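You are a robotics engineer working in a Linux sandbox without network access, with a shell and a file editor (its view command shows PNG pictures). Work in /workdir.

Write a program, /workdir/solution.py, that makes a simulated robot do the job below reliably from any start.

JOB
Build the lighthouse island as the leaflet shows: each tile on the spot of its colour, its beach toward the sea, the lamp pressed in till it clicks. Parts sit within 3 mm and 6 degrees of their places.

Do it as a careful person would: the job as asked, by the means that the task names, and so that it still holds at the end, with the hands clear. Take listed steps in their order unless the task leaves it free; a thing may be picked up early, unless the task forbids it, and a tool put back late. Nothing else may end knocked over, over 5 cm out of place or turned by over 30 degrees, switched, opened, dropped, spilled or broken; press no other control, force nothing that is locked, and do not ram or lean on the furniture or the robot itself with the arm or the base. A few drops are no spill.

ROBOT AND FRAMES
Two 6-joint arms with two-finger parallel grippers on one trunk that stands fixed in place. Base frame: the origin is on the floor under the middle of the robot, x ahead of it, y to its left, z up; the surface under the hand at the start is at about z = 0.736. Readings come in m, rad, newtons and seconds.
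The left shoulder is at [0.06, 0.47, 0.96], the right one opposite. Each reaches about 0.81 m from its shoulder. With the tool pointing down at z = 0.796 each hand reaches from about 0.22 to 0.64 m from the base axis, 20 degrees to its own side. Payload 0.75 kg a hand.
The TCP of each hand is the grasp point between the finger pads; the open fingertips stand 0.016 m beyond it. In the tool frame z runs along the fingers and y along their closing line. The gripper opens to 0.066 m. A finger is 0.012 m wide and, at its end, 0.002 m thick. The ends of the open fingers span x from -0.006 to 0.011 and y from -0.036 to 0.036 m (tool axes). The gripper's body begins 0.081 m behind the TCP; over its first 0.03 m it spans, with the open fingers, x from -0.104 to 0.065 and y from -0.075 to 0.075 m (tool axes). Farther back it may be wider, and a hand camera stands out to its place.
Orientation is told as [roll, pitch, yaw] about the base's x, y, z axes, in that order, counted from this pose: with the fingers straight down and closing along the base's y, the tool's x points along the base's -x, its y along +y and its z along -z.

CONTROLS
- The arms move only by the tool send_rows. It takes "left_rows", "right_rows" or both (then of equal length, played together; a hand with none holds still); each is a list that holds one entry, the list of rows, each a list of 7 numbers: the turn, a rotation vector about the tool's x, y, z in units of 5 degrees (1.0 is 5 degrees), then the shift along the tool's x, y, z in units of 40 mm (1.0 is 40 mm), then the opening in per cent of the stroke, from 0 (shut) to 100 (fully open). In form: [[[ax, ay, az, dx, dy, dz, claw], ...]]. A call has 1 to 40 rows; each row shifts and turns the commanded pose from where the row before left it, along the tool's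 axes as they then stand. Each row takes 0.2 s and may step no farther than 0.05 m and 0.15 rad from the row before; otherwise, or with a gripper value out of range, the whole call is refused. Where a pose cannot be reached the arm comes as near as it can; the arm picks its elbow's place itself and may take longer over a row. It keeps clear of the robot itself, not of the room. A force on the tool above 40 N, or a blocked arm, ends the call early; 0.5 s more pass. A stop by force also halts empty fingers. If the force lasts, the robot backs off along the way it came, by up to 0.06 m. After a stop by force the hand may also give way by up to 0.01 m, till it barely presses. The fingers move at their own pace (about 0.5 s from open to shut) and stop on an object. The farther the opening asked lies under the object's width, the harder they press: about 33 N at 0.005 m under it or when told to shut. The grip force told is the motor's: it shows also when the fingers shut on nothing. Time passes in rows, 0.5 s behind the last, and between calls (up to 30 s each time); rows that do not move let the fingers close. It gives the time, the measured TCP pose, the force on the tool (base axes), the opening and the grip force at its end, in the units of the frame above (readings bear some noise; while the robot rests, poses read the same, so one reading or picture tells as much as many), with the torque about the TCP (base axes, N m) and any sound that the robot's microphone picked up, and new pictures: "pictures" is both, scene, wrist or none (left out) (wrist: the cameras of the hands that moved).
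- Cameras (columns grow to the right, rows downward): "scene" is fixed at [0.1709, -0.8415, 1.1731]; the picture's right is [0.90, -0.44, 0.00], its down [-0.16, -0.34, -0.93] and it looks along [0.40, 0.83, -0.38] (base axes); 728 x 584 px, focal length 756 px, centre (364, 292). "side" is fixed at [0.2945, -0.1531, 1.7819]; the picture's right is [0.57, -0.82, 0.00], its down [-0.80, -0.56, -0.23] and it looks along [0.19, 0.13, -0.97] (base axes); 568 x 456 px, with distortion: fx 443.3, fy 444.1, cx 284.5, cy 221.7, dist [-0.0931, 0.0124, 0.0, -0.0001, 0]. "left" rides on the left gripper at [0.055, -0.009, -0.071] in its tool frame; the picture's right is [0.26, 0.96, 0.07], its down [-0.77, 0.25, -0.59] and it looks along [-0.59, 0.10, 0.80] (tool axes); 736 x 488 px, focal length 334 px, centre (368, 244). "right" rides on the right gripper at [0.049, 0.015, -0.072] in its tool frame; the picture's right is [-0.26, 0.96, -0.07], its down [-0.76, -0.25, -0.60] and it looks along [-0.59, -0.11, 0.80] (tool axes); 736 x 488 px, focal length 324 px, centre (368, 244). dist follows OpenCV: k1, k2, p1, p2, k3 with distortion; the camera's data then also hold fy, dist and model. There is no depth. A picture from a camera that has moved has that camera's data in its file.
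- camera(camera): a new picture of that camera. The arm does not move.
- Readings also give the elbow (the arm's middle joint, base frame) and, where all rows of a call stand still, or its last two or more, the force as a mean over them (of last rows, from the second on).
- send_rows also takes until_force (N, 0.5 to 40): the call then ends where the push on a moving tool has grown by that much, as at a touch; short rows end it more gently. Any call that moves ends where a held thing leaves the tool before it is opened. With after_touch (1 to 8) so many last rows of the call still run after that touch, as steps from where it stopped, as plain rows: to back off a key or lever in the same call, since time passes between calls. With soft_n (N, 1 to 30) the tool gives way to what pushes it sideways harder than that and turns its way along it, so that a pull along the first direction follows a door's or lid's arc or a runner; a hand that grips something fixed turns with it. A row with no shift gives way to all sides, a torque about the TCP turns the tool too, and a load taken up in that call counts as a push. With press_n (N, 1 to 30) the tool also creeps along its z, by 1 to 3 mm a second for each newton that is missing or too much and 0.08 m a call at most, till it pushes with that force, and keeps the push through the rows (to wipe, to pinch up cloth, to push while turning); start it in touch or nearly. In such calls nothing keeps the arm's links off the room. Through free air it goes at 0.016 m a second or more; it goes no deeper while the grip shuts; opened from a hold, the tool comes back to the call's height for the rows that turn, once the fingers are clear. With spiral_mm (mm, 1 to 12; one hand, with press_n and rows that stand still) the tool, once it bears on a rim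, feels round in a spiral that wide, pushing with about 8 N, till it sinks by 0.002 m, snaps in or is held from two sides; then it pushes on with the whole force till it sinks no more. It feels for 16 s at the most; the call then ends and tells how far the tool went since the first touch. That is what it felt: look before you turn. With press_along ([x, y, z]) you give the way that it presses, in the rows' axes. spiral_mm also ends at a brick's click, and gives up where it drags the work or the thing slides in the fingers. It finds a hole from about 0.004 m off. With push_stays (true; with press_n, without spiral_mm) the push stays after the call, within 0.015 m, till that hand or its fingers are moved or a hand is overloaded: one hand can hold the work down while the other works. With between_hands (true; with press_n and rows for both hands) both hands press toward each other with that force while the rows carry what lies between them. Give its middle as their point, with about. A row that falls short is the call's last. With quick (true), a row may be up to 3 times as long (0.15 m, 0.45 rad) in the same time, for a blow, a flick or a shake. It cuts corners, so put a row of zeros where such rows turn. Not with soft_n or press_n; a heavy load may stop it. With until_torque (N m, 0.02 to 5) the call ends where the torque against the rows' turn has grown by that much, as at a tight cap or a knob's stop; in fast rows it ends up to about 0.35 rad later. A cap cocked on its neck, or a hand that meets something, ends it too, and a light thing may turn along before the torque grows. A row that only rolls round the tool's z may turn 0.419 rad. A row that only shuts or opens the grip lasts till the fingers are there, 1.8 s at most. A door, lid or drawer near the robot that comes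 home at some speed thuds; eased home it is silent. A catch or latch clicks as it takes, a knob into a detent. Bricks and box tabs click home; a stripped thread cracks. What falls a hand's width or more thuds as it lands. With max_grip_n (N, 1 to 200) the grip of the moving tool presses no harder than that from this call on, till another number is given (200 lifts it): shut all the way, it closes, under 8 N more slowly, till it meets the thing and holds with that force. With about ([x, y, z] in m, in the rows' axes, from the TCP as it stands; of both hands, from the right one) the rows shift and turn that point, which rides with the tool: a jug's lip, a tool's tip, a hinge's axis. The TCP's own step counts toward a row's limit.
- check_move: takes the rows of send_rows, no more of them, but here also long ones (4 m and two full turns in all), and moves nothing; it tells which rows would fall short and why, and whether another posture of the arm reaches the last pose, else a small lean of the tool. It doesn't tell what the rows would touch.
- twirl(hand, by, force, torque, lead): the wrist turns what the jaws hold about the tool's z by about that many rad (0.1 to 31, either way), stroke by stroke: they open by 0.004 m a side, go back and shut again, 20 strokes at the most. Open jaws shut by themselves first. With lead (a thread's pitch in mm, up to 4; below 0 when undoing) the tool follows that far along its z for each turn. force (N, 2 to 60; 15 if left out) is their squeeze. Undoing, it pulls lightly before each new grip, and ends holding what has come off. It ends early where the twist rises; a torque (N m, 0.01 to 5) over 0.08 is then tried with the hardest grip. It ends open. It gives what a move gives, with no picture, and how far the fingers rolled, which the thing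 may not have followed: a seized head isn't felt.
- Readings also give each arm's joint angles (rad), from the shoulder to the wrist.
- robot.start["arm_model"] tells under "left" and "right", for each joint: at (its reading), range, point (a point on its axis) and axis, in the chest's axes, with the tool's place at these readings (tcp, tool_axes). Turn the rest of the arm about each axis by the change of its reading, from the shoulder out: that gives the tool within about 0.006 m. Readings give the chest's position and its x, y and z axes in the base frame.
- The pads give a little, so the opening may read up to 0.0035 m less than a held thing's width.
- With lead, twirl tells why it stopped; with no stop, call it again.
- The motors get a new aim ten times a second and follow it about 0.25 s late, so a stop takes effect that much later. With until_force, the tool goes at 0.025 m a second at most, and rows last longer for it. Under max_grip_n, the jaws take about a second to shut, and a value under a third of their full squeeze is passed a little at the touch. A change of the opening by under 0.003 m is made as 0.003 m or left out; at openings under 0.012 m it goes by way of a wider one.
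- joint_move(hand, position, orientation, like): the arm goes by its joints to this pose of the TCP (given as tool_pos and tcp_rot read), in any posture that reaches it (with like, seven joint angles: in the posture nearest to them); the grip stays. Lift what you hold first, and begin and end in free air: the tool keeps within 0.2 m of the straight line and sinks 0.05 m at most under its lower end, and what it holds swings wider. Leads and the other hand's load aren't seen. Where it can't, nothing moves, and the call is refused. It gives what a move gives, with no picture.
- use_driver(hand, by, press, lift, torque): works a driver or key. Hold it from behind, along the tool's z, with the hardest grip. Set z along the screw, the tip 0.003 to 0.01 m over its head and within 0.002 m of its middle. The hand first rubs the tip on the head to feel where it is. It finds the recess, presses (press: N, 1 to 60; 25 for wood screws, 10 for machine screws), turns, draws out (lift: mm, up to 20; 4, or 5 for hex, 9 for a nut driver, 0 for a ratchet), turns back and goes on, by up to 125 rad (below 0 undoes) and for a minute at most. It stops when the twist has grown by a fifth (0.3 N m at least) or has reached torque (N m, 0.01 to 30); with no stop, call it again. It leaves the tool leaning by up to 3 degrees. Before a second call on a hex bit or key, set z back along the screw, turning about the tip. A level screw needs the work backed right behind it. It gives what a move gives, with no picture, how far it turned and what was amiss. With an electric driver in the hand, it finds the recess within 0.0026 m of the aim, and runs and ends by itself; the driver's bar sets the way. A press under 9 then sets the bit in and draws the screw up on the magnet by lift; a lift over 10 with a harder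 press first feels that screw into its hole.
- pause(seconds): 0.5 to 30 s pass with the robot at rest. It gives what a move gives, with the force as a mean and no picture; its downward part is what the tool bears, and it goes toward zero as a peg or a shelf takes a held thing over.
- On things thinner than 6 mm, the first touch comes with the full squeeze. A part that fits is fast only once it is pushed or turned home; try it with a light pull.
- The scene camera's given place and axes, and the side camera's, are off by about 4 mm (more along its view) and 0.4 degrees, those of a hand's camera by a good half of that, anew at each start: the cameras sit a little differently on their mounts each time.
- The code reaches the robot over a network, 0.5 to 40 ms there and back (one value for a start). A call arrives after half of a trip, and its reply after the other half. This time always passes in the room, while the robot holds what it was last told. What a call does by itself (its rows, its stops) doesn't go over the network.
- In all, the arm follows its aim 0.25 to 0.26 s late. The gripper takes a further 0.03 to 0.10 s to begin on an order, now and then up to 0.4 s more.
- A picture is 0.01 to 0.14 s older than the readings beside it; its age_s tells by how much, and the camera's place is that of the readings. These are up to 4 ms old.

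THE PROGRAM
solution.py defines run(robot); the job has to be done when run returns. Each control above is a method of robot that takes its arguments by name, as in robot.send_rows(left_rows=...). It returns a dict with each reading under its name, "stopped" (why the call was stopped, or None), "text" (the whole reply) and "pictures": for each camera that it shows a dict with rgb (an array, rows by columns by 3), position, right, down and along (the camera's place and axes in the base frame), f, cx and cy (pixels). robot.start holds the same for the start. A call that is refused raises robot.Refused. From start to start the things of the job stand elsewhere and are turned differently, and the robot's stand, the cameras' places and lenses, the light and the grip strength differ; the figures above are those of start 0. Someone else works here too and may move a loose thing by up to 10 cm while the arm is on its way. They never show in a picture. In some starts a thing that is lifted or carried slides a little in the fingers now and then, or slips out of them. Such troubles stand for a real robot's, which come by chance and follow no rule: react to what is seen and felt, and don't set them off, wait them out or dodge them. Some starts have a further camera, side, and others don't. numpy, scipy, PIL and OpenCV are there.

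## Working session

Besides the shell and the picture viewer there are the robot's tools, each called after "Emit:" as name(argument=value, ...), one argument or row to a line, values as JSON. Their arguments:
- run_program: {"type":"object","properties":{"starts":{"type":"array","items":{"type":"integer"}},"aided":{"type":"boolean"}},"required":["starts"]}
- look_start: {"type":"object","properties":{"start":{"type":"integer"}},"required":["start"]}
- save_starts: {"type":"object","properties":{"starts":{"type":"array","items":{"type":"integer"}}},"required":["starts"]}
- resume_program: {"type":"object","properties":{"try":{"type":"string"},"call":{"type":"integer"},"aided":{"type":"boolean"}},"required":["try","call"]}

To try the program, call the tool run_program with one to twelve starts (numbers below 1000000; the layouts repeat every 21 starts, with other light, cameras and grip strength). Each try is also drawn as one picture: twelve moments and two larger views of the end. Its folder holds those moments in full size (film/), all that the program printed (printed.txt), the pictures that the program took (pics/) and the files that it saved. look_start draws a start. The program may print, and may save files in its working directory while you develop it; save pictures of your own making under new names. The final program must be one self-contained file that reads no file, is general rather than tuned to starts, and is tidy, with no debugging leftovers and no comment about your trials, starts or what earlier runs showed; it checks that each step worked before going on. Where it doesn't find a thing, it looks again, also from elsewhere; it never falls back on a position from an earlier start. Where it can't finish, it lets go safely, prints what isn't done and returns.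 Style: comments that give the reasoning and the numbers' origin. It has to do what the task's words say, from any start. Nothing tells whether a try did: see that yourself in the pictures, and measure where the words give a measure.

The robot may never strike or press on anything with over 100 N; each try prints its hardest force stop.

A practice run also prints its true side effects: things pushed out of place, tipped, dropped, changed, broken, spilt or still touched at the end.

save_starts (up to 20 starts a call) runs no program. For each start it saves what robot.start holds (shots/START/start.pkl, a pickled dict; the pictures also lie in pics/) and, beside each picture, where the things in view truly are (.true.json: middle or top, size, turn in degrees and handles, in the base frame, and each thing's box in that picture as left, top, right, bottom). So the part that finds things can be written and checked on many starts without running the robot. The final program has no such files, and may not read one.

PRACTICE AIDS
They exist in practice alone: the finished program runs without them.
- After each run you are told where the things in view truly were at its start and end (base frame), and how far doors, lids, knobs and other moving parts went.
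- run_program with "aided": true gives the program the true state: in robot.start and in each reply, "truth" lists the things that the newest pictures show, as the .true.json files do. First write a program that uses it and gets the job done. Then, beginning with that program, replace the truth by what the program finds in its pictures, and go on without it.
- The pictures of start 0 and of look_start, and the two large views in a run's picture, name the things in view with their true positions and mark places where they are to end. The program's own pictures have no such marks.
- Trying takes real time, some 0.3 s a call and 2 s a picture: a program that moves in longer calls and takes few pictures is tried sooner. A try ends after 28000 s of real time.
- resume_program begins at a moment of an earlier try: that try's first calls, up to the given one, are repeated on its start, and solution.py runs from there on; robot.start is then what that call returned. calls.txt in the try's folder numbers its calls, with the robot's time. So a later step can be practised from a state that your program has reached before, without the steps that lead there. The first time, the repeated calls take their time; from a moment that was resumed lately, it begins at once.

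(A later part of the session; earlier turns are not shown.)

```bash
cd /workdir; grep -v '^$' $(ls -d runs/* | tail -1)/printed.txt | cut -c1-220 | head -220
```

```text
right 7 [ -1.63  -2.05   1.11  24.15 -17.37 -29.22   0.06  -2.87   2.63   0.39   0.64  -0.26  -0.    -0.    -0.  ] [535.78 -32.52 736.18] 176.3438641305525 0.9359692655589699 ['garden', 'harbour', 'field', 'forest', 'cra
 [ -2.51 -39.33 -12.26  -2.14  -5.72  -3.73]]
left 7 [-13.85   3.35   3.41  78.    23.39  54.27  -1.11   1.16  -1.69  -0.86   0.31  -0.81   1.33  -4.67   0.08] [535.78 -32.52 736.18] 176.3438642883661 0.9364334272361806 ['garden', 'harbour', 'field', 'forest', 'crag
 [ -3.07 -44.46  -9.58  -5.27  -7.98  -9.41]]
     [-3.  0.  0.  0.  0.  0.] [-2.  0.  0.  0.  0. -4.]
     [-1.  0.  0.  0.  0.  0.] [0. 0. 0. 0. 0. 0.]
     [-1.  0.  0.  0.  0.  0.] [-2.  0.  0.  1.  0. -2.]
     [ 0. 12.  0.  0.  0.  0.] [ 0. 11.  5.  0. -5.  6.]
3 [-0.08 -1.59  4.06 -0.24] [-0.14  0.35  4.07 -0.32] [ 0.16  0.39 -3.04  0.04] 0.6105635945557746
     [-1. -0.  0.  0. -0.  0.] [0. 0. 0. 0. 0. 0.]
     [-1. -0.  0.  0. -0.  0.] [0. 0. 0. 0. 0. 0.]
     [-1. -0.  0.  0. -0.  0.] [0. 0. 0. 0. 0. 0.]
     [-1. -0.  0.  0. -0.  0.] [-2.  0.  2.  1. -2. -2.]
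     [ 1. -0.  0.  0. -2.  0.] [ 6.  2.  0. -1.  0.  3.]
     [-5. -0.  0.  0. -2.  0.] [-2.  0.  0.  1. -7. -1.]
     [-3. -0.  0.  0.  5.  0.] [0. 0. 2. 2. 7. 0.]
     [-4. -5.  0.  0. -4.  0.] [-5. -2.  0.  4. -7. -7.]
     [-0. -0.  0.  0.  3.  0.] [ 0.  0.  0. -4.  3.  0.]
     [ 1. -0.  0.  0. -0.  0.] [3. 0. 1. 2. 0. 1.]
     [-2. -0.  0.  0. -0.  0.] [ 0.  0. -1.  2.  0. -1.]
     [-3. -0.  0.  0. -0.  0.] [-3.  0.  0.  1.  0. -2.]
     [0. 8. 0. 0. 0. 0.] [0. 7. 1. 0. 0. 3.]
12 [ 0.3  -0.44  3.38 -0.08] [ 0.03 -0.26  2.44 -0.2 ] [ 0.31 -0.28 -1.58 -0.03] 0.43079760982653337
     [-1. -0.  0.  0.  2.  0.] [-1.  0.  3.  0.  0. -2.]
     [0. 8. 0. 0. 0. 0.] [ 0. 11.  0.  0.  7.  0.]
1 [-0.45 -0.61  3.33 -0.06] [ 0.4  -0.08  2.44 -0.12] [ 1.94  0.01 -3.52 -0.07] 1.0977963099944814
     [-1. -0.  0.  0. -6. -0.] [-2.  0.  0.  2. -9. -2.]
     [-0. -0.  0.  0.  3. -0.] [0. 0. 2. 0. 6. 0.]
     [-0. -0.  0.  0. -5. -0.] [ 0.  0.  0.  2. -6. -8.]
     [0. 7. 0. 0. 0. 0.] [ 0.  9.  0.  0. -1.  0.]
3 [ 1.25 -0.72  2.01  0.1 ] [-0.13 -0.34  1.75 -0.23] [-0.35 -0.33 -2.81 -0.23] 0.43802050687918115
     [-1. -0.  0.  0. -3.  0.] [0. 0. 0. 0. 0. 0.]
     [-1. -0.  0.  0. -3.  0.] [0. 0. 0. 0. 0. 0.]
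     [-1. -0.  0.  0. -3.  0.] [ -2.   2.   3.   0. -14.   0.]
     [ 0. -0.  0.  0.  7.  0.] [-2.  0.  0.  0.  5.  2.]
     [ 3. -0.  0.  0.  2. -0.] [ 6.  0.  0. -5.  2.  5.]
     [-1. -0.  0.  0.  0.  0.] [0. 0. 0. 0. 0. 0.]
     [-1. -0.  0.  0.  0.  0.] [0. 0. 0. 0. 2. 0.]
     [-1. -0.  0.  0. -0.  0.] [ 0.  0.  0.  0. -2.  0.]
     [-1. -0.  0.  0.  0.  0.] [0. 0. 0. 0. 0. 0.]
     [-1. -0.  0.  0.  0.  0.] [0. 0. 0. 0. 0. 0.]
     [-1. -0.  0.  0.  0.  0.] [-2.  0.  0.  0.  2.  0.]
     [0. 8. 0. 0. 0. 0.] [0. 7. 2. 0. 0. 3.]
11 [ 0.59 -0.5   3.59 -0.2 ] [0.31 0.29 2.   0.01] [ 0.88  0.27 -1.95  0.18] 0.6482286210775
     [-1. -0.  0.  0.  0.  0.] [0. 0. 0. 0. 0. 0.]
     [-1. -0.  0.  0.  0.  0.] [0. 0. 0. 0. 0. 0.]
     [-1. -0.  0.  0.  0.  0.] [-2.  0.  0.  0.  0.  0.]
     [0. 9. 0. 0. 0. 0.] [-2.  9.  0.  0.  0.  3.]
3 [-0.32 -0.74  2.84 -0.18] [-0.29  0.3   2.84 -0.07] [-0.26  1.32 -1.82  0.22] 0.24706913777063066
     [-2.  0.  0.  0. -0.  0.] [0. 2. 0. 0. 0. 0.]
     [-2. -0.  0.  0. -0.  0.] [0. 0. 0. 0. 0. 0.]
     [-2. -0.  0.  0. -0.  0.] [-3.  1.  0.  0. -1.  0.]
     [0. 9. 0. 0. 0. 0.] [-2.  9.  1.  0. -2.  0.]
3 [-0.03 -1.23  3.91 -0.03] [-0.2   0.3   2.41  0.14] [-0.33  1.31 -2.43  0.25] 0.576781708086131
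     [-1. -0.  0.  0. -4. -0.] [ 0.  3.  1.  0. -7.  0.]
     [-1. -7.  0.  0.  2. -0.] [ 0. -1.  0.  1. 10. -2.]
     [-1. -6.  0.  0. -8.  0.] [-2.  0.  0.  2. -9. -1.]
     [-0. -6.  0.  0.  0. -0.] [ 0. -4.  0.  0.  0.  0.]
     [0. 9. 0. 0. 0. 0.] [-2.  9.  0.  0.  0.  0.]
4 [ 0.88 -0.67  1.82  0.04] [-0.19 -0.09  2.85  0.06] [-0.19  1.02 -2.16  0.18] 0.46745417565713765
     [ 1.  0.  0.  0.  3. -0.] [ 0.  0.  5.  0. -2.  0.]
     [0. 9. 0. 0. 0. 0.] [0. 7. 2. 0. 9. 2.]
1 [-0.73  0.31  4.34  0.2 ] [0.16 0.26 2.89 0.18] [ 2.68  0.37 -1.65  0.36] 1.050758416700402
     [ 0. 11.  0.  0.  0.  0.] [ 0.  9.  2.  0. -5.  0.]
0 [ 0.18 -0.12  3.86 -0.03] [ 0.18 -0.12  3.86 -0.03] [-0.32 -0.08 -1.18 -0.02] 0.3623837350421761
     [-2. -0.  0.  0. -0.  0.] [0. 0. 0. 0. 0. 0.]
     [-2. -0.  0.  0. -0.  0.] [-2.  0.  0.  0.  0. -2.]
     [ 0. 10.  0.  0.  0.  0.] [ 0.  7.  5.  0. -7.  0.]
2 [ 0.02 -0.97  3.07 -0.18] [ 0.04  0.05  3.07 -0.18] [-0.04  0.03 -1.72 -0.19] 0.5549615379263401
     [-0. -0.  0.  0. -6.  0.] [0. 2. 0. 0. 0. 0.]
     [-0. -5.  0.  0. -6.  0.] [  0.   0.   0.  -3. -11.   0.]
     [ 1. -5.  0.  0.  5.  0.] [ 0. -6.  2.  3.  0.  2.]
     [-0. -0.  0.  0.  3. -0.] [ 0.  0.  0.  0.  5. -5.]
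     [-0. -0.  0.  0. -2.  0.] [ 2.  0.  0.  0. -5.  0.]
     [-2. -0.  0.  0.  3.  0.] [-2.  0.  0.  4.  0. -4.]
     [-2. -0.  0.  0.  3.  0.] [-1.  0.  0.  0.  7.  2.]
     [-1. -0.  0.  0. -4.  0.] [ 0.  0.  0.  0. -3.  0.]
     [ 0. 11.  0.  0.  0.  0.] [  0.   6.   5.  -2. -14.   0.]
8 [ 1.25 -0.21  1.86 -0.12] [ 0.25 -0.35  3.63 -0.22] [-1.38  0.14 -0.56 -0.24] 0.35198284721790235
     [-1. -0.  0.  0.  2.  0.] [0. 0. 0. 0. 1. 0.]
     [-1. -0.  0.  0.  0.  0.] [0. 2. 0. 0. 2. 0.]
     [-1. -0.  0.  0. -0.  0.] [0. 0. 0. 0. 0. 0.]
     [-1. -0.  0.  0. -0.  0.] [-2.  0.  0.  0.  2.  0.]
     [ 1. -0.  0.  0. -3.  0.] [ 2.  1.  0. -1. -7.  2.]
     [-0. -5.  0.  0.  4.  0.] [ 0. -1.  0.  1.  7.  0.]
     [-1. -0.  0.  0. -3.  0.] [0. 0. 0. 0. 0. 0.]
     [-1. -0.  0.  0. -3.  0.] [0. 0. 0. 0. 0. 0.]
     [-1. -0.  0.  0. -3.  0.] [-2.  0.  0.  6. -5. -6.]
     [-1. -0.  0.  0.  2.  0.] [ 0.  0.  0. -4. -2.  0.]
     [ 0. -0.  0.  0.  4.  0.] [ 0. -2.  3.  0.  0.  0.]
     [0. 8. 0. 0. 0. 0.] [ 0.  7.  2. -2.  3.  7.]
11 [-0.45 -0.43  3.03 -0.15] [-0.1   0.27  2.25 -0.2 ] [ 1.15  0.55 -2.03  0.12] 0.6337254300740283
     [ 1. -4.  0.  0. -0. -0.] [ 0.  0.  0.  4. -2. -4.]
     [-0. -4.  0.  0.  2. -0.] [2. 0. 0. 0. 0. 0.]
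     [-2. -4.  0.  0.  0.  0.] [-2.  0.  2.  0.  5. -5.]
     [-0. -5.  0.  0. -5.  0.] [0. 0. 0. 0. 0. 0.]
     [-0. -5.  0.  0. -5.  0.] [  0.  -3.   2.   0. -12.   0.]
     [-0. -0.  0.  0.  5.  0.] [ 0. -4.  0.  0.  2.  0.]
     [-0.  0.  0.  0.  3.  0.] [ 0. -5.  8.  1.  0.  0.]
     [-0.  0.  0.  0. -5.  0.] [ 0.  0.  0.  0. -7.  0.]
     [ 0. 12.  0.  0.  0.  0.] [ 0.  9.  0. -1. -7.  0.]
8 [0.13 0.78 1.32 0.24] [-0.38 -0.09  4.82 -0.06] [-1.93  0.24 -0.22 -0.01] 0.4941655358735374
     [0. 9. 0. 0. 0. 0.] [0. 8. 0. 0. 0. 0.]
0 [-0.21 -0.16  3.04  0.1 ] [-0.21 -0.16  3.04  0.1 ] [-0.2  -0.16 -1.23  0.1 ] 0.2516433043321727
     [ 1.  0.  0.  0. -2. -0.] [ 0.  3.  1.  2.  0. -6.]
     [ 0. -0.  0.  0. -3.  0.] [0. 0. 0. 0. 0. 0.]
     [ 0. -0.  0.  0. -3.  0.] [ 0.  0. -1.  0. -7.  0.]
     [ 0. -0.  0.  0.  5. -0.] [ 2.  0.  1. -2.  5.  0.]
     [ 0. 10.  0.  0.  0.  0.] [0. 7. 0. 0. 0. 0.]
4 [0.45 0.59 4.4  0.27] [ 0.32 -0.35  2.66 -0.16] [ 0.33 -0.35 -0.76 -0.16] 0.39791035859664725
     [ 0. -0.  0.  0. -5.  0.] [ 0.  2.  0.  3. -3.  0.]
     [-1. -0.  0.  0. -2. -0.] [ 0.  0.  4.  4. -4. -4.]
     [-2. -6.  0.  0. -3.  0.] [-2.  0.  0.  1.  0. -3.]
     [-0. -6.  0.  0. -3.  0.] [ 2. -4.  0. -1. -3.  0.]
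     [-2. -0.  0.  0. -0.  0.] [0. 0. 0. 0. 0. 0.]
     [-2. -0.  0.  0. -0.  0.] [-2.  0.  0.  0.  0.  0.]
     [0. 9. 0. 0. 0. 0.] [-2.  9.  1. -2. -5.  3.]
6 [ 1.13  0.1   2.63 -0.02] [ 0.02 -0.07  2.87 -0.11] [-0.78  1.39 -2.08  0.13] 0.1226057454338078
     [-1. -0.  0.  0. -5.  0.] [-2.  3.  0.  2. -9. -4.]
     [-0. -0.  0.  0.  4.  0.] [ 0.  0.  0.  3.  0. -3.]
     [-1. -0.  0.  0.  4.  0.] [0. 0. 0. 0. 7. 0.]
     [-1. -0.  0.  0. -3.  0.] [ 0.  0.  0. -2.  0.  5.]
     [-0. -0.  0.  0. -3. -0.] [0. 0. 0. 0. 0. 0.]
     [-0. -0.  0.  0. -3. -0.] [-2.  0.  0.  2. -7. -2.]
     [ 1. -0.  0.  0.  4. -0.] [2. 0. 0. 0. 7. 0.]
     [-1. -0.  0.  0. -3.  0.] [ 0.  0.  0. -2.  0.  0.]
     [-0. -0.  0.  0. -3.  0.] [0. 0. 0. 0. 0. 0.]
     [-0. -0.  0.  0. -3.  0.] [-2.  0.  0.  2. -5.  0.]
     [ 1. -0.  0.  0.  2. -0.] [2. 0. 0. 0. 7. 2.]
     [-1. -0.  0.  0. -5. -0.] [ 0.  0.  0. -2.  0.  0.]
     [-0. -0.  0.  0. -5.  0.] [ 0.  0.  0.  2. -5. -2.]
     [-1. -0.  0.  0.  0.  0.] [0. 0. 0. 0. 0. 0.]
     [0. 7. 0. 0. 0. 0.] [ 0. 11.  0.  0.  0. -2.]
14 [ 1.11 -0.81  2.97 -0.09] [-0.04 -0.6   1.7  -0.03] [-0.06 -0.59 -3.8  -0.14] 0.5154081876239502
     [-2. -0.  0.  0. -4.  0.] [-1.  0.  0.  0.  0. -1.]
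     [-1. -0.  0.  0. -4.  0.] [ 0.  2.  0.  0. -2.  0.]
     [0. 8. 0. 0. 0. 0.] [-2.  9.  4.  1. -7. -4.]
2 [ 0.83 -0.82  3.04 -0.03] [ 0.39 -0.29  2.12 -0.02] [ 0.02  0.63 -3.23 -0.07] 0.43056369989788534
     [-3. -0.  0.  0. -3.  0.] [-1.  0.  1.  0. -3.  0.]
     [-2. -0.  0.  0. -0. -0.] [-2.  0.  0.  0.  0.  0.]
     [0. 9. 0. 0. 0. 0.] [ 0.  9.  9.  0. -9.  5.]
2 [ 0.62 -1.35  3.11 -0.01] [0.29 0.27 2.89 0.14] [ 0.57  0.14 -4.58  0.37] 0.7030377401406452
     [0. 9. 0. 0. 0. 0.] [ 0.  9.  0.  0. -2.  0.]
0 [-0.21  0.43  2.95  0.27] [-0.21  0.43  2.95  0.27] [-0.66  0.47 -1.83  0.29] 0.3109895004809561
     [-1. -0.  0.  0. -3.  0.] [ 0.  0.  0.  0. -2.  0.]
     [ 0. 11.  0.  0.  0.  0.] [0. 8. 2. 0. 0. 0.]
1 [ 0.62 -0.31  3.27 -0.06] [ 0.18 -0.32  3.34 -0.07] [ 0.77 -0.33 -1.3  -0.07] 0.5796643596754532
     [-1. -0.  0.  0. -0. -0.] [-2.  2.  0.  0.  0. -7.]
     [ 1. -0.  0.  0. -0.  0.] [0. 0. 0. 0. 0. 0.]
     [ 1. -0.  0.  0. -0.  0.] [0. 0. 0. 0. 0. 0.]
     [ 1. -0.  0.  0. -0.  0.] [0. 0. 0. 0. 0. 0.]
     [ 1. -0.  0.  0. -0.  0.] [ 0.  0.  0.  0. -2.  0.]
     [ 1. -0.  0.  0.  0.  0.] [0. 0. 0. 0. 0. 0.]
     [ 1. -0.  0.  0.  0.  0.] [ 3.  0.  0. -2.  0.  0.]
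     [-1. -0.  0.  0.  0.  0.] [-5.  0.  0.  4.  0. -5.]
     [ 3. -0.  0.  0.  0.  0.] [0. 0. 0. 0. 0. 0.]
     [ 3. -0.  0.  0.  0.  0.] [0. 0. 0. 0. 0. 0.]
     [ 3. -0.  0.  0.  0.  0.] [2. 0. 0. 0. 0. 0.]
     [0. 8. 0. 0. 0. 0.] [ 0.  7.  2.  0. -2.  0.]
11 [ 0.24 -0.46  3.06  0.14] [-0.23  0.3   2.09 -0.36] [-0.12  0.32 -2.15 -0.35] 0.4804425037536925
     [ 2. -0.  0.  0.  0. -0.] [ 0.  0.  0.  5.  0. -6.]
     [ 0. 12.  0.  0.  0.  0.] [ 2.  9.  7.  0. -8. -1.]
1 [-0.22  0.98  3.61  0.08] [-0.27  0.11  3.7  -0.11] [ 0.08 -0.7  -2.42 -0.22] 0.5677528453438387
[[ -1.61  -4.59   5.52   7.39  -0.94  -3.9 ]
 [ -5.34 -43.32  -8.93   0.4  -11.29 -11.28]]
-180 0  ok(199) ok(178) ok(158) ok(138) ok(118)
-180 25  ok(246) ok(226) ok(206) ok(186) ok(165)
-135 0  ok(186) ok(166) ok(146) ok(126) B(106)
-135 25  ok(223) ok(203) ok(183) ok(163) ok(143)
-90 0  ok(229) ok(208) ok(188) ok(168) B(148)
-90 25  ok(232) ok(212) ok(192) ok(172) B(152)
-45 0  ok(212) ok(192) ok(172) ok(152) B(132)
-45 25  ok(194) ok(173) ok(153) ok(133) B(112)
0 0  ok(237) ok(217) ok(197) ok(177) ok(157)
0 25  ok(207) ok(187) ok(167) B(147) B(126)
45 0  ok(211) ok(191) ok(171) ok(151) B(130)
45 25  ok(188) ok(167) ok(147) B(127) B(107)
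90 0  ok(224) ok(204) ok(184) ok(164) B(143)
90 25  -  -  ok(188) -  - 
135 0  -  ok(162) ok(142) ok(122) B(101)
135 25  -  -  ok(175) ok(155) ok(134)
every row is in reach
```

```bash
cd /workdir && ls && ls src runs && wc -l src/*.py && cat src/10_geometry.py src/20_models.py
```

```text
ba.py
fing.py
fitboard.py
fitfing.py
fitparts.py
flex.py
flex2.py
flex3.py
kin.py
lib.py
maps.py
mods.py
parts0.py
pics
rect.py
runs
shots
solution.py
src
start0
t1.py
tmp
tools.py
vis.py
xarm.py
xbase.py
runs:
002_start0
003_start0
004_start0
005_start0
006_start0
007_start0
008_start0

src:
10_geometry.py
20_models.py
30_vision.py
40_arm.py
50_survey.py
x1.py
  110 src/10_geometry.py
  168 src/20_models.py
  253 src/30_vision.py
  245 src/40_arm.py
  141 src/50_survey.py
   69 src/x1.py
  986 total
"""Builds the lighthouse island of the leaflet with two soft arms.

The arms' readings are degrees off and their joints stick, while the parts fit to a
millimetre.  So every part has a small 3-D model that is laid over the edges in the hand
cameras' pictures, and a held part and its seat are measured in one and the same picture.

1. Each arm learns its own errors by looking at the board, and finds the parts in its tray.
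2. The board is drawn nearer, to where both hands can work on it from above.
3. The parts are set in the leaflet's order, and each is checked before the next is fetched.

Lengths are in metres and angles in radians, except in the models (mm and degrees).
"""
from collections import namedtuple
from copy import copy

import cv2
import numpy as np
from numpy.linalg import inv, norm
from scipy.optimize import least_squares, linear_sum_assignment
from scipy.spatial.transform import Rotation

MM = 0.001
DEG = np.pi / 180
UP = np.array([0.0, 0.0, 1.0])
DOWN = np.diag([-1.0, 1.0, -1.0])  # the tool's axes at roll = pitch = yaw = 0


class Setback(Exception):
    """A step did not work out; it may be tried again after a new look."""


# ---------------------------------------------------------------------------- geometry

def rx(a):
    c, s = np.cos(a), np.sin(a)
    return np.array([[1, 0, 0], [0, c, -s], [0, s, c]])


def ry(a):
    c, s = np.cos(a), np.sin(a)
    return np.array([[c, 0, s], [0, 1, 0], [-s, 0, c]])


def rz(a):
    c, s = np.cos(a), np.sin(a)
    return np.array([[c, -s, 0], [s, c, 0], [0, 0, 1]])


def turn(vector):
    return Rotation.from_rotvec(vector).as_matrix()


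def frame(at=(0, 0, 0), axes=None):
    """A pose as a 4 x 4 matrix."""
    pose = np.eye(4)
    pose[:3, 3] = at
    if axes is not None:
        pose[:3, :3] = axes
    return pose


def about(pivot, axes, shift=0.0):
    """The motion that turns about a point and then shifts."""
    return frame(pivot - axes @ pivot + shift, axes)


def raised(pose, height):
    return frame(UP * height) @ pose


def apply(pose, points):
    return points @ pose[:3, :3].T + pose[:3, 3]


def unit(vectors):
    return vectors / (norm(vectors, axis=-1, keepdims=True) + 1e-12)


def heading(angle):
    return np.array([np.cos(angle), np.sin(angle), 0.0])


def bearing(vector):
    return np.arctan2(vector[1], vector[0])


def wrap(angle, period=2 * np.pi):
    return (angle + period / 2) % period - period / 2


def yaw_of(pose):
    return np.arctan2(pose[1, 0] - pose[0, 1], pose[0, 0] + pose[1, 1])


def tilt_of(pose):
    return np.arccos(np.clip(pose[2, 2], -1, 1))


def shortest_turn(a, b):
    """The rotation vector that brings the direction a onto the direction b."""
    axis = np.cross(a, b)
    return unit(axis) * np.arctan2(norm(axis), a @ b)


def flat_grid(reach, step):
    """Level offsets that fill a square."""
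    line = step * np.arange(-round(reach / step), round(reach / step) + 1)
    return np.stack(np.meshgrid(line, line, [0.0]), -1).reshape(-1, 3)


# ------------------------------------------------------------------------------ models
# A mesh is a list of (convex polygon, paint).  The sizes are those of the kit at its nominal
# scale, measured in close-up pictures; the scale of the kit at hand is measured anew.

PAINT = {  # RGB in ordinary light; mostly just the step from one paint to the next counts
    'wood': (215, 175, 120), 'sea': (60, 145, 180), 'rib': (175, 210, 215),
    'white': (235, 232, 222), 'rock': (90, 95, 105), 'forest': (85, 175, 75),
    'crag': (155, 165, 170), 'heath': (165, 110, 200), 'garden': (245, 155, 70),
    'harbour': (180, 120, 85), 'field': (250, 225, 70), 'sand': (245, 240, 220),
    'stone': (180, 180, 170), 'hay': (225, 170, 40), 'pine': (45, 110, 65),
    'slate': (115, 122, 130), 'red': (225, 65, 60), 'beacon': (35, 185, 100),
    'black': (60, 63, 66), 'brass': (225, 190, 70), 'lamp': (255, 235, 40),
    'frost': (195, 205, 195), 'glass': (190, 185, 150), 'finger': (50, 48, 45)}
SHORE = ('forest', 'crag', 'heath', 'garden', 'harbour', 'field')
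SEA_HALF, SEA_TOP, RIB_TOP, PITCH = (110, 105), 12.0, 18.9, 56.35
CELL_ANGLES = np.arange(30, 360, 60) * DEG
TILE_TOP = 14.0
INLAND = 4.0  # what stands on a shore tile is set back from the beach, which faces its -y


def lathe(profile, paint, sides=32, at=(0, 0)):
    """A profile of (radius, height), listed upward on the outside, turned round the z axis."""
    a = np.arange(sides + 1) * 2 * np.pi / sides
    swell = 1 if sides < 16 else 1 + (np.pi / sides) ** 2 / 3  # keeps a circle's mean radius
    rings = [np.c_[at[0] + swell * r * np.cos(a), at[1] + swell * r * np.sin(a), z + 0 * a]
             for r, z in profile]
    mesh = []
    for (r0, _), (r1, _), low, high in zip(profile, profile[1:], rings, rings[1:]):
        for i in range(sides):
            corners = np.array([low[i], low[i + 1], high[i + 1], high[i]])
            mesh.append((corners[[True, r0 > 0, r1 > 0, True]], paint))
    return mesh


def loft(rings, paint, caps=True):
    """A skin over rings of corners."""
    rings = np.array(rings, float)
    faces = [np.array([low[i - 1], low[i], high[i], high[i - 1]])
             for low, high in zip(rings, rings[1:]) for i in range(len(low))]
    return [(face, paint) for face in faces + ([rings[0][::-1], rings[-1]] if caps else [])]


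def block(x, y, bottom, top, paint, at_y=0.0):
    return loft([[(-x, at_y - y, z), (x, at_y - y, z), (x, at_y + y, z), (-x, at_y + y, z)]
                 for z in (bottom, top)], paint)


def board_mesh(spots):
    """The sea with its honeycomb of ribs; spots names the paints in the six outer cells."""
    corner, rib = 1 / np.cos(30 * DEG), 1.4
    outer, inner = corner * PITCH / 2, corner * (PITCH / 2 - rib)
    mesh = block(*SEA_HALF, 0, SEA_TOP, 'sea')
    for paint, at in zip(['rock', *spots], [(0, 0)] + [PITCH * heading(a) for a in CELL_ANGLES]):
        mesh += lathe([(13.1, SEA_TOP + 0.1), (0, SEA_TOP + 0.1)], paint, 24, at)
        mesh += lathe([(15.15, SEA_TOP + 0.05), (0, SEA_TOP + 0.05)], 'white', 24, at)
        mesh += lathe([(outer, RIB_TOP), (inner, RIB_TOP), (inner, SEA_TOP)], 'rib', 6, at)
    coast = [(PITCH * heading(a) + outer * heading(a + b * DEG), rib * corner * heading(a + c * DEG))
             for a in CELL_ANGLES for b, c in ((-90, -30), (-30, -30), (30, 30))]
    return mesh + loft([[point + far * out + z * UP for point, out in coast]
                        for far, z in ((1, SEA_TOP), (1, RIB_TOP), (0, RIB_TOP))], 'rib', False)


def slab(paint, bevel=0.0):
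    edge = [(30 - bevel, 0), (30, bevel), (30, TILE_TOP - bevel), (30 - 1.15 * bevel, TILE_TOP)]
    return lathe([(0, 0), *(edge if bevel else edge[1:3]), (0, TILE_TOP)], paint, 6)


def shore_tile(paint, *features):
    wave = [(21.2 * t, 1.15 * np.sin(2 * np.pi * t) - 12.5) for t in np.linspace(1, -1, 17)]
    beach = np.array([(x, y, TILE_TOP + 0.3) for x, y in [(-14.45, -25), (14.45, -25), *wave]])
    return sum(features, slab(paint, 0.8) + [(beach, 'sand')])


def inland(profile, paint, sides=24):
    return lathe(profile, paint, sides, (0, INLAND))


def peg(radius, foot):
    return lathe([(radius, foot), (radius, foot + 8), (radius - 1.5, foot + 9.5), (0, foot + 9.5)],
                 'stone')


def storey(paint, below, above, height, peg_radius):
    wall = lathe([(0, 0), (below, 0), (above, height), (peg_radius, height)], paint)
    return wall + peg(peg_radius, height)


def lantern_mesh():
    bars = [(face @ rz(a).T, paint) for a in CELL_ANGLES
            for face, paint in block(0.6, 0.1, 0.5, 31.5, 'black', 15.5)]
    return (lathe([(15.4, 0), (15.4, 32)], 'glass') + lathe([(15.4, 32), (12.4, 32)], 'frost')
            + bars)


def finger_mesh(opening):
    """The last 41 mm of both fingers, in the tool's frame."""
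    wedge = np.array([[(-9.5, 0, -25), (17.25, 0, -25), (17.25, 18.4, -25), (-9.5, 18.4, -25)],
                      [(-1.3, 0, 15.8), (8.8, 0, 15.8), (8.8, 1.3, 15.8), (-1.3, 1.3, 15.8)]])
    wedge[..., 1] += opening / MM / 2
    return loft(wedge, 'finger') + loft(wedge[:, ::-1] * [1, -1, 1], 'finger')


def round_grip(width, step=10, first=0):
    return {azimuth: width for azimuth in range(first, 360, step)}


def box_grip(along_x, along_y):
    return {0: along_y, 90: along_x, 180: along_y, 270: along_x}


# period: the turn after which the part looks the same (0: round).
# nip: where the fingertips end on it.  widths: its width between the fingers, by the way in
# which the hand faces.  base, seat: what it goes on, and where.  depth: how far it slides in.
Kind = namedtuple('Kind', 'label mesh period nip widths base seat depth')


def shore_kind(name, nip, widths, *features):
    return Kind(name + ' tile', shore_tile(name, *features), 360, (0, INLAND, nip), widths,
                'board', None, RIB_TOP - SEA_TOP)


KINDS = {
    'rock': Kind('rock tile', slab('rock', 0.8) + peg(16, TILE_TOP), 60, (0, 0, 15.5),
                 round_grip(32), 'board', (0, 0, SEA_TOP), RIB_TOP - SEA_TOP),
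    'forest': shore_kind('forest', 18, round_grip(21.3, 30, 15), inland(
        [(4, 14), (4, 19), (11, 19), (11, 28), (6.3, 34), (9, 34), (3.7, 42), (6, 42), (0, 52.4)],
        'pine', 12)),
    'crag': shore_kind('crag', 28.5, round_grip(19, 60),
                       inland([(11, 14), (11, 39.6), (0, 39.6)], 'slate', 6),
                       lathe([(5, 14), (5, 26.5), (0, 26.5)], 'slate', 6, (-13, 7)),
                       lathe([(5, 14), (5, 21.5), (0, 21.5)], 'slate', 6, (13, 7))),
    'heath': shore_kind('heath', 19, round_grip(22), inland([(11, 14), (11, 34), (7, 34)], 'stone'),
                        inland([(7, 34), (0, 20)], 'black')),
    'garden': shore_kind('garden', 16, box_grip(20, 12), block(9.9, 5.8, 14, 24.8, 'stone', INLAND)),
    'harbour': shore_kind('harbour', 16.5, round_grip(20),
                          inland([(10, 14), (10, 27), (5.6, 27), (4.4, 25.8)], 'stone'),
                          inland([(4.4, 25.8), (0, 15)], 'black')),
    'field': shore_kind('field', 17, round_grip(21), inland(
        [(10.5, 14), (10.5, 28), (7.3, 34.3), (4.2, 37.2), (0, 39)], 'hay')),
    'beacon': Kind('beacon', lathe([(0, 0), (4, 0), (4, 13)], 'black', 16)
                   + lathe([(4, 13), (7, 13), (7, 30), (1, 40), (0, 40)], 'beacon', 16),
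                   0, (0, 0, 17.5), round_grip(14), 'harbour', (0, INLAND, TILE_TOP), 13),
    'cottage': Kind('cottage', block(13.7, 9.7, 0, 22, 'white') + loft(
        [[(x, -10.5, 22), (x, 10.5, 22), (x, 0, 32)] for x in (-14.5, 14.5)], 'red'),
                    180, (0, 0, 9), box_grip(28, 20), 'garden', (0, INLAND, TILE_TOP), 11),
    'wide': Kind('wide storey', storey('white', 23, 20.5, 45, 14), 0, (0, 0, 24), round_grip(44),
                 'rock', (0, 0, TILE_TOP), 9.5),
    'red': Kind('red storey', storey('red', 20.5, 18, 42, 12), 0, (0, 0, 22), round_grip(39),
                'wide', (0, 0, 45), 9.5),
    'slim': Kind('slim storey', storey('white', 18, 16, 38, 10), 0, (0, 0, 20), round_grip(34),
                 'red', (0, 0, 42), 9.5),
    'gallery': Kind('gallery', lathe(
        [(0, 0), (16, 0), (16, 11), (25, 11), (25, 23), (22, 23), (22, 15), (0, 15)], 'black')
                    + lathe([(11.2, 15), (11.2, 22), (8, 22), (6.8, 20.8), (6.8, 15)], 'brass'),
                    0, (0, 0, 10), round_grip(50), 'slim', (0, 0, 38), 9.5),
    'lamp': Kind('lamp', lathe([(0, 0), (6.5, 0), (6.5, 20.2), (3, 24), (0, 24)], 'lamp', 20),
                 0, (0, 0, 10.5), round_grip(13), 'gallery', (0, 0, 15), 7),
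    'lantern': Kind('lantern glass', lantern_mesh(), 60, (0, 0, 15), round_grip(31),
                    'gallery', (0, 0, 15), 7),
    'roof': Kind('roof', lathe([(0, 0), (11, 0), (11, 7), (19, 7), (19, 15), (2.4, 29.6)], 'red')
                 + lathe([(2.4, 29.6), (2.4, 33), (1, 35), (0, 35)], 'black', 16),
                 0, (0, 0, 5), round_grip(38), 'lantern', (0, 0, 25), 7)}

# The leaflet's steps 2 to 11; within a step the order is free.
STEPS = (('rock',), SHORE, ('beacon', 'cottage'), ('wide',), ('red',), ('slim',), ('gallery',),
         ('lamp',), ('lantern',), ('roof',))
```

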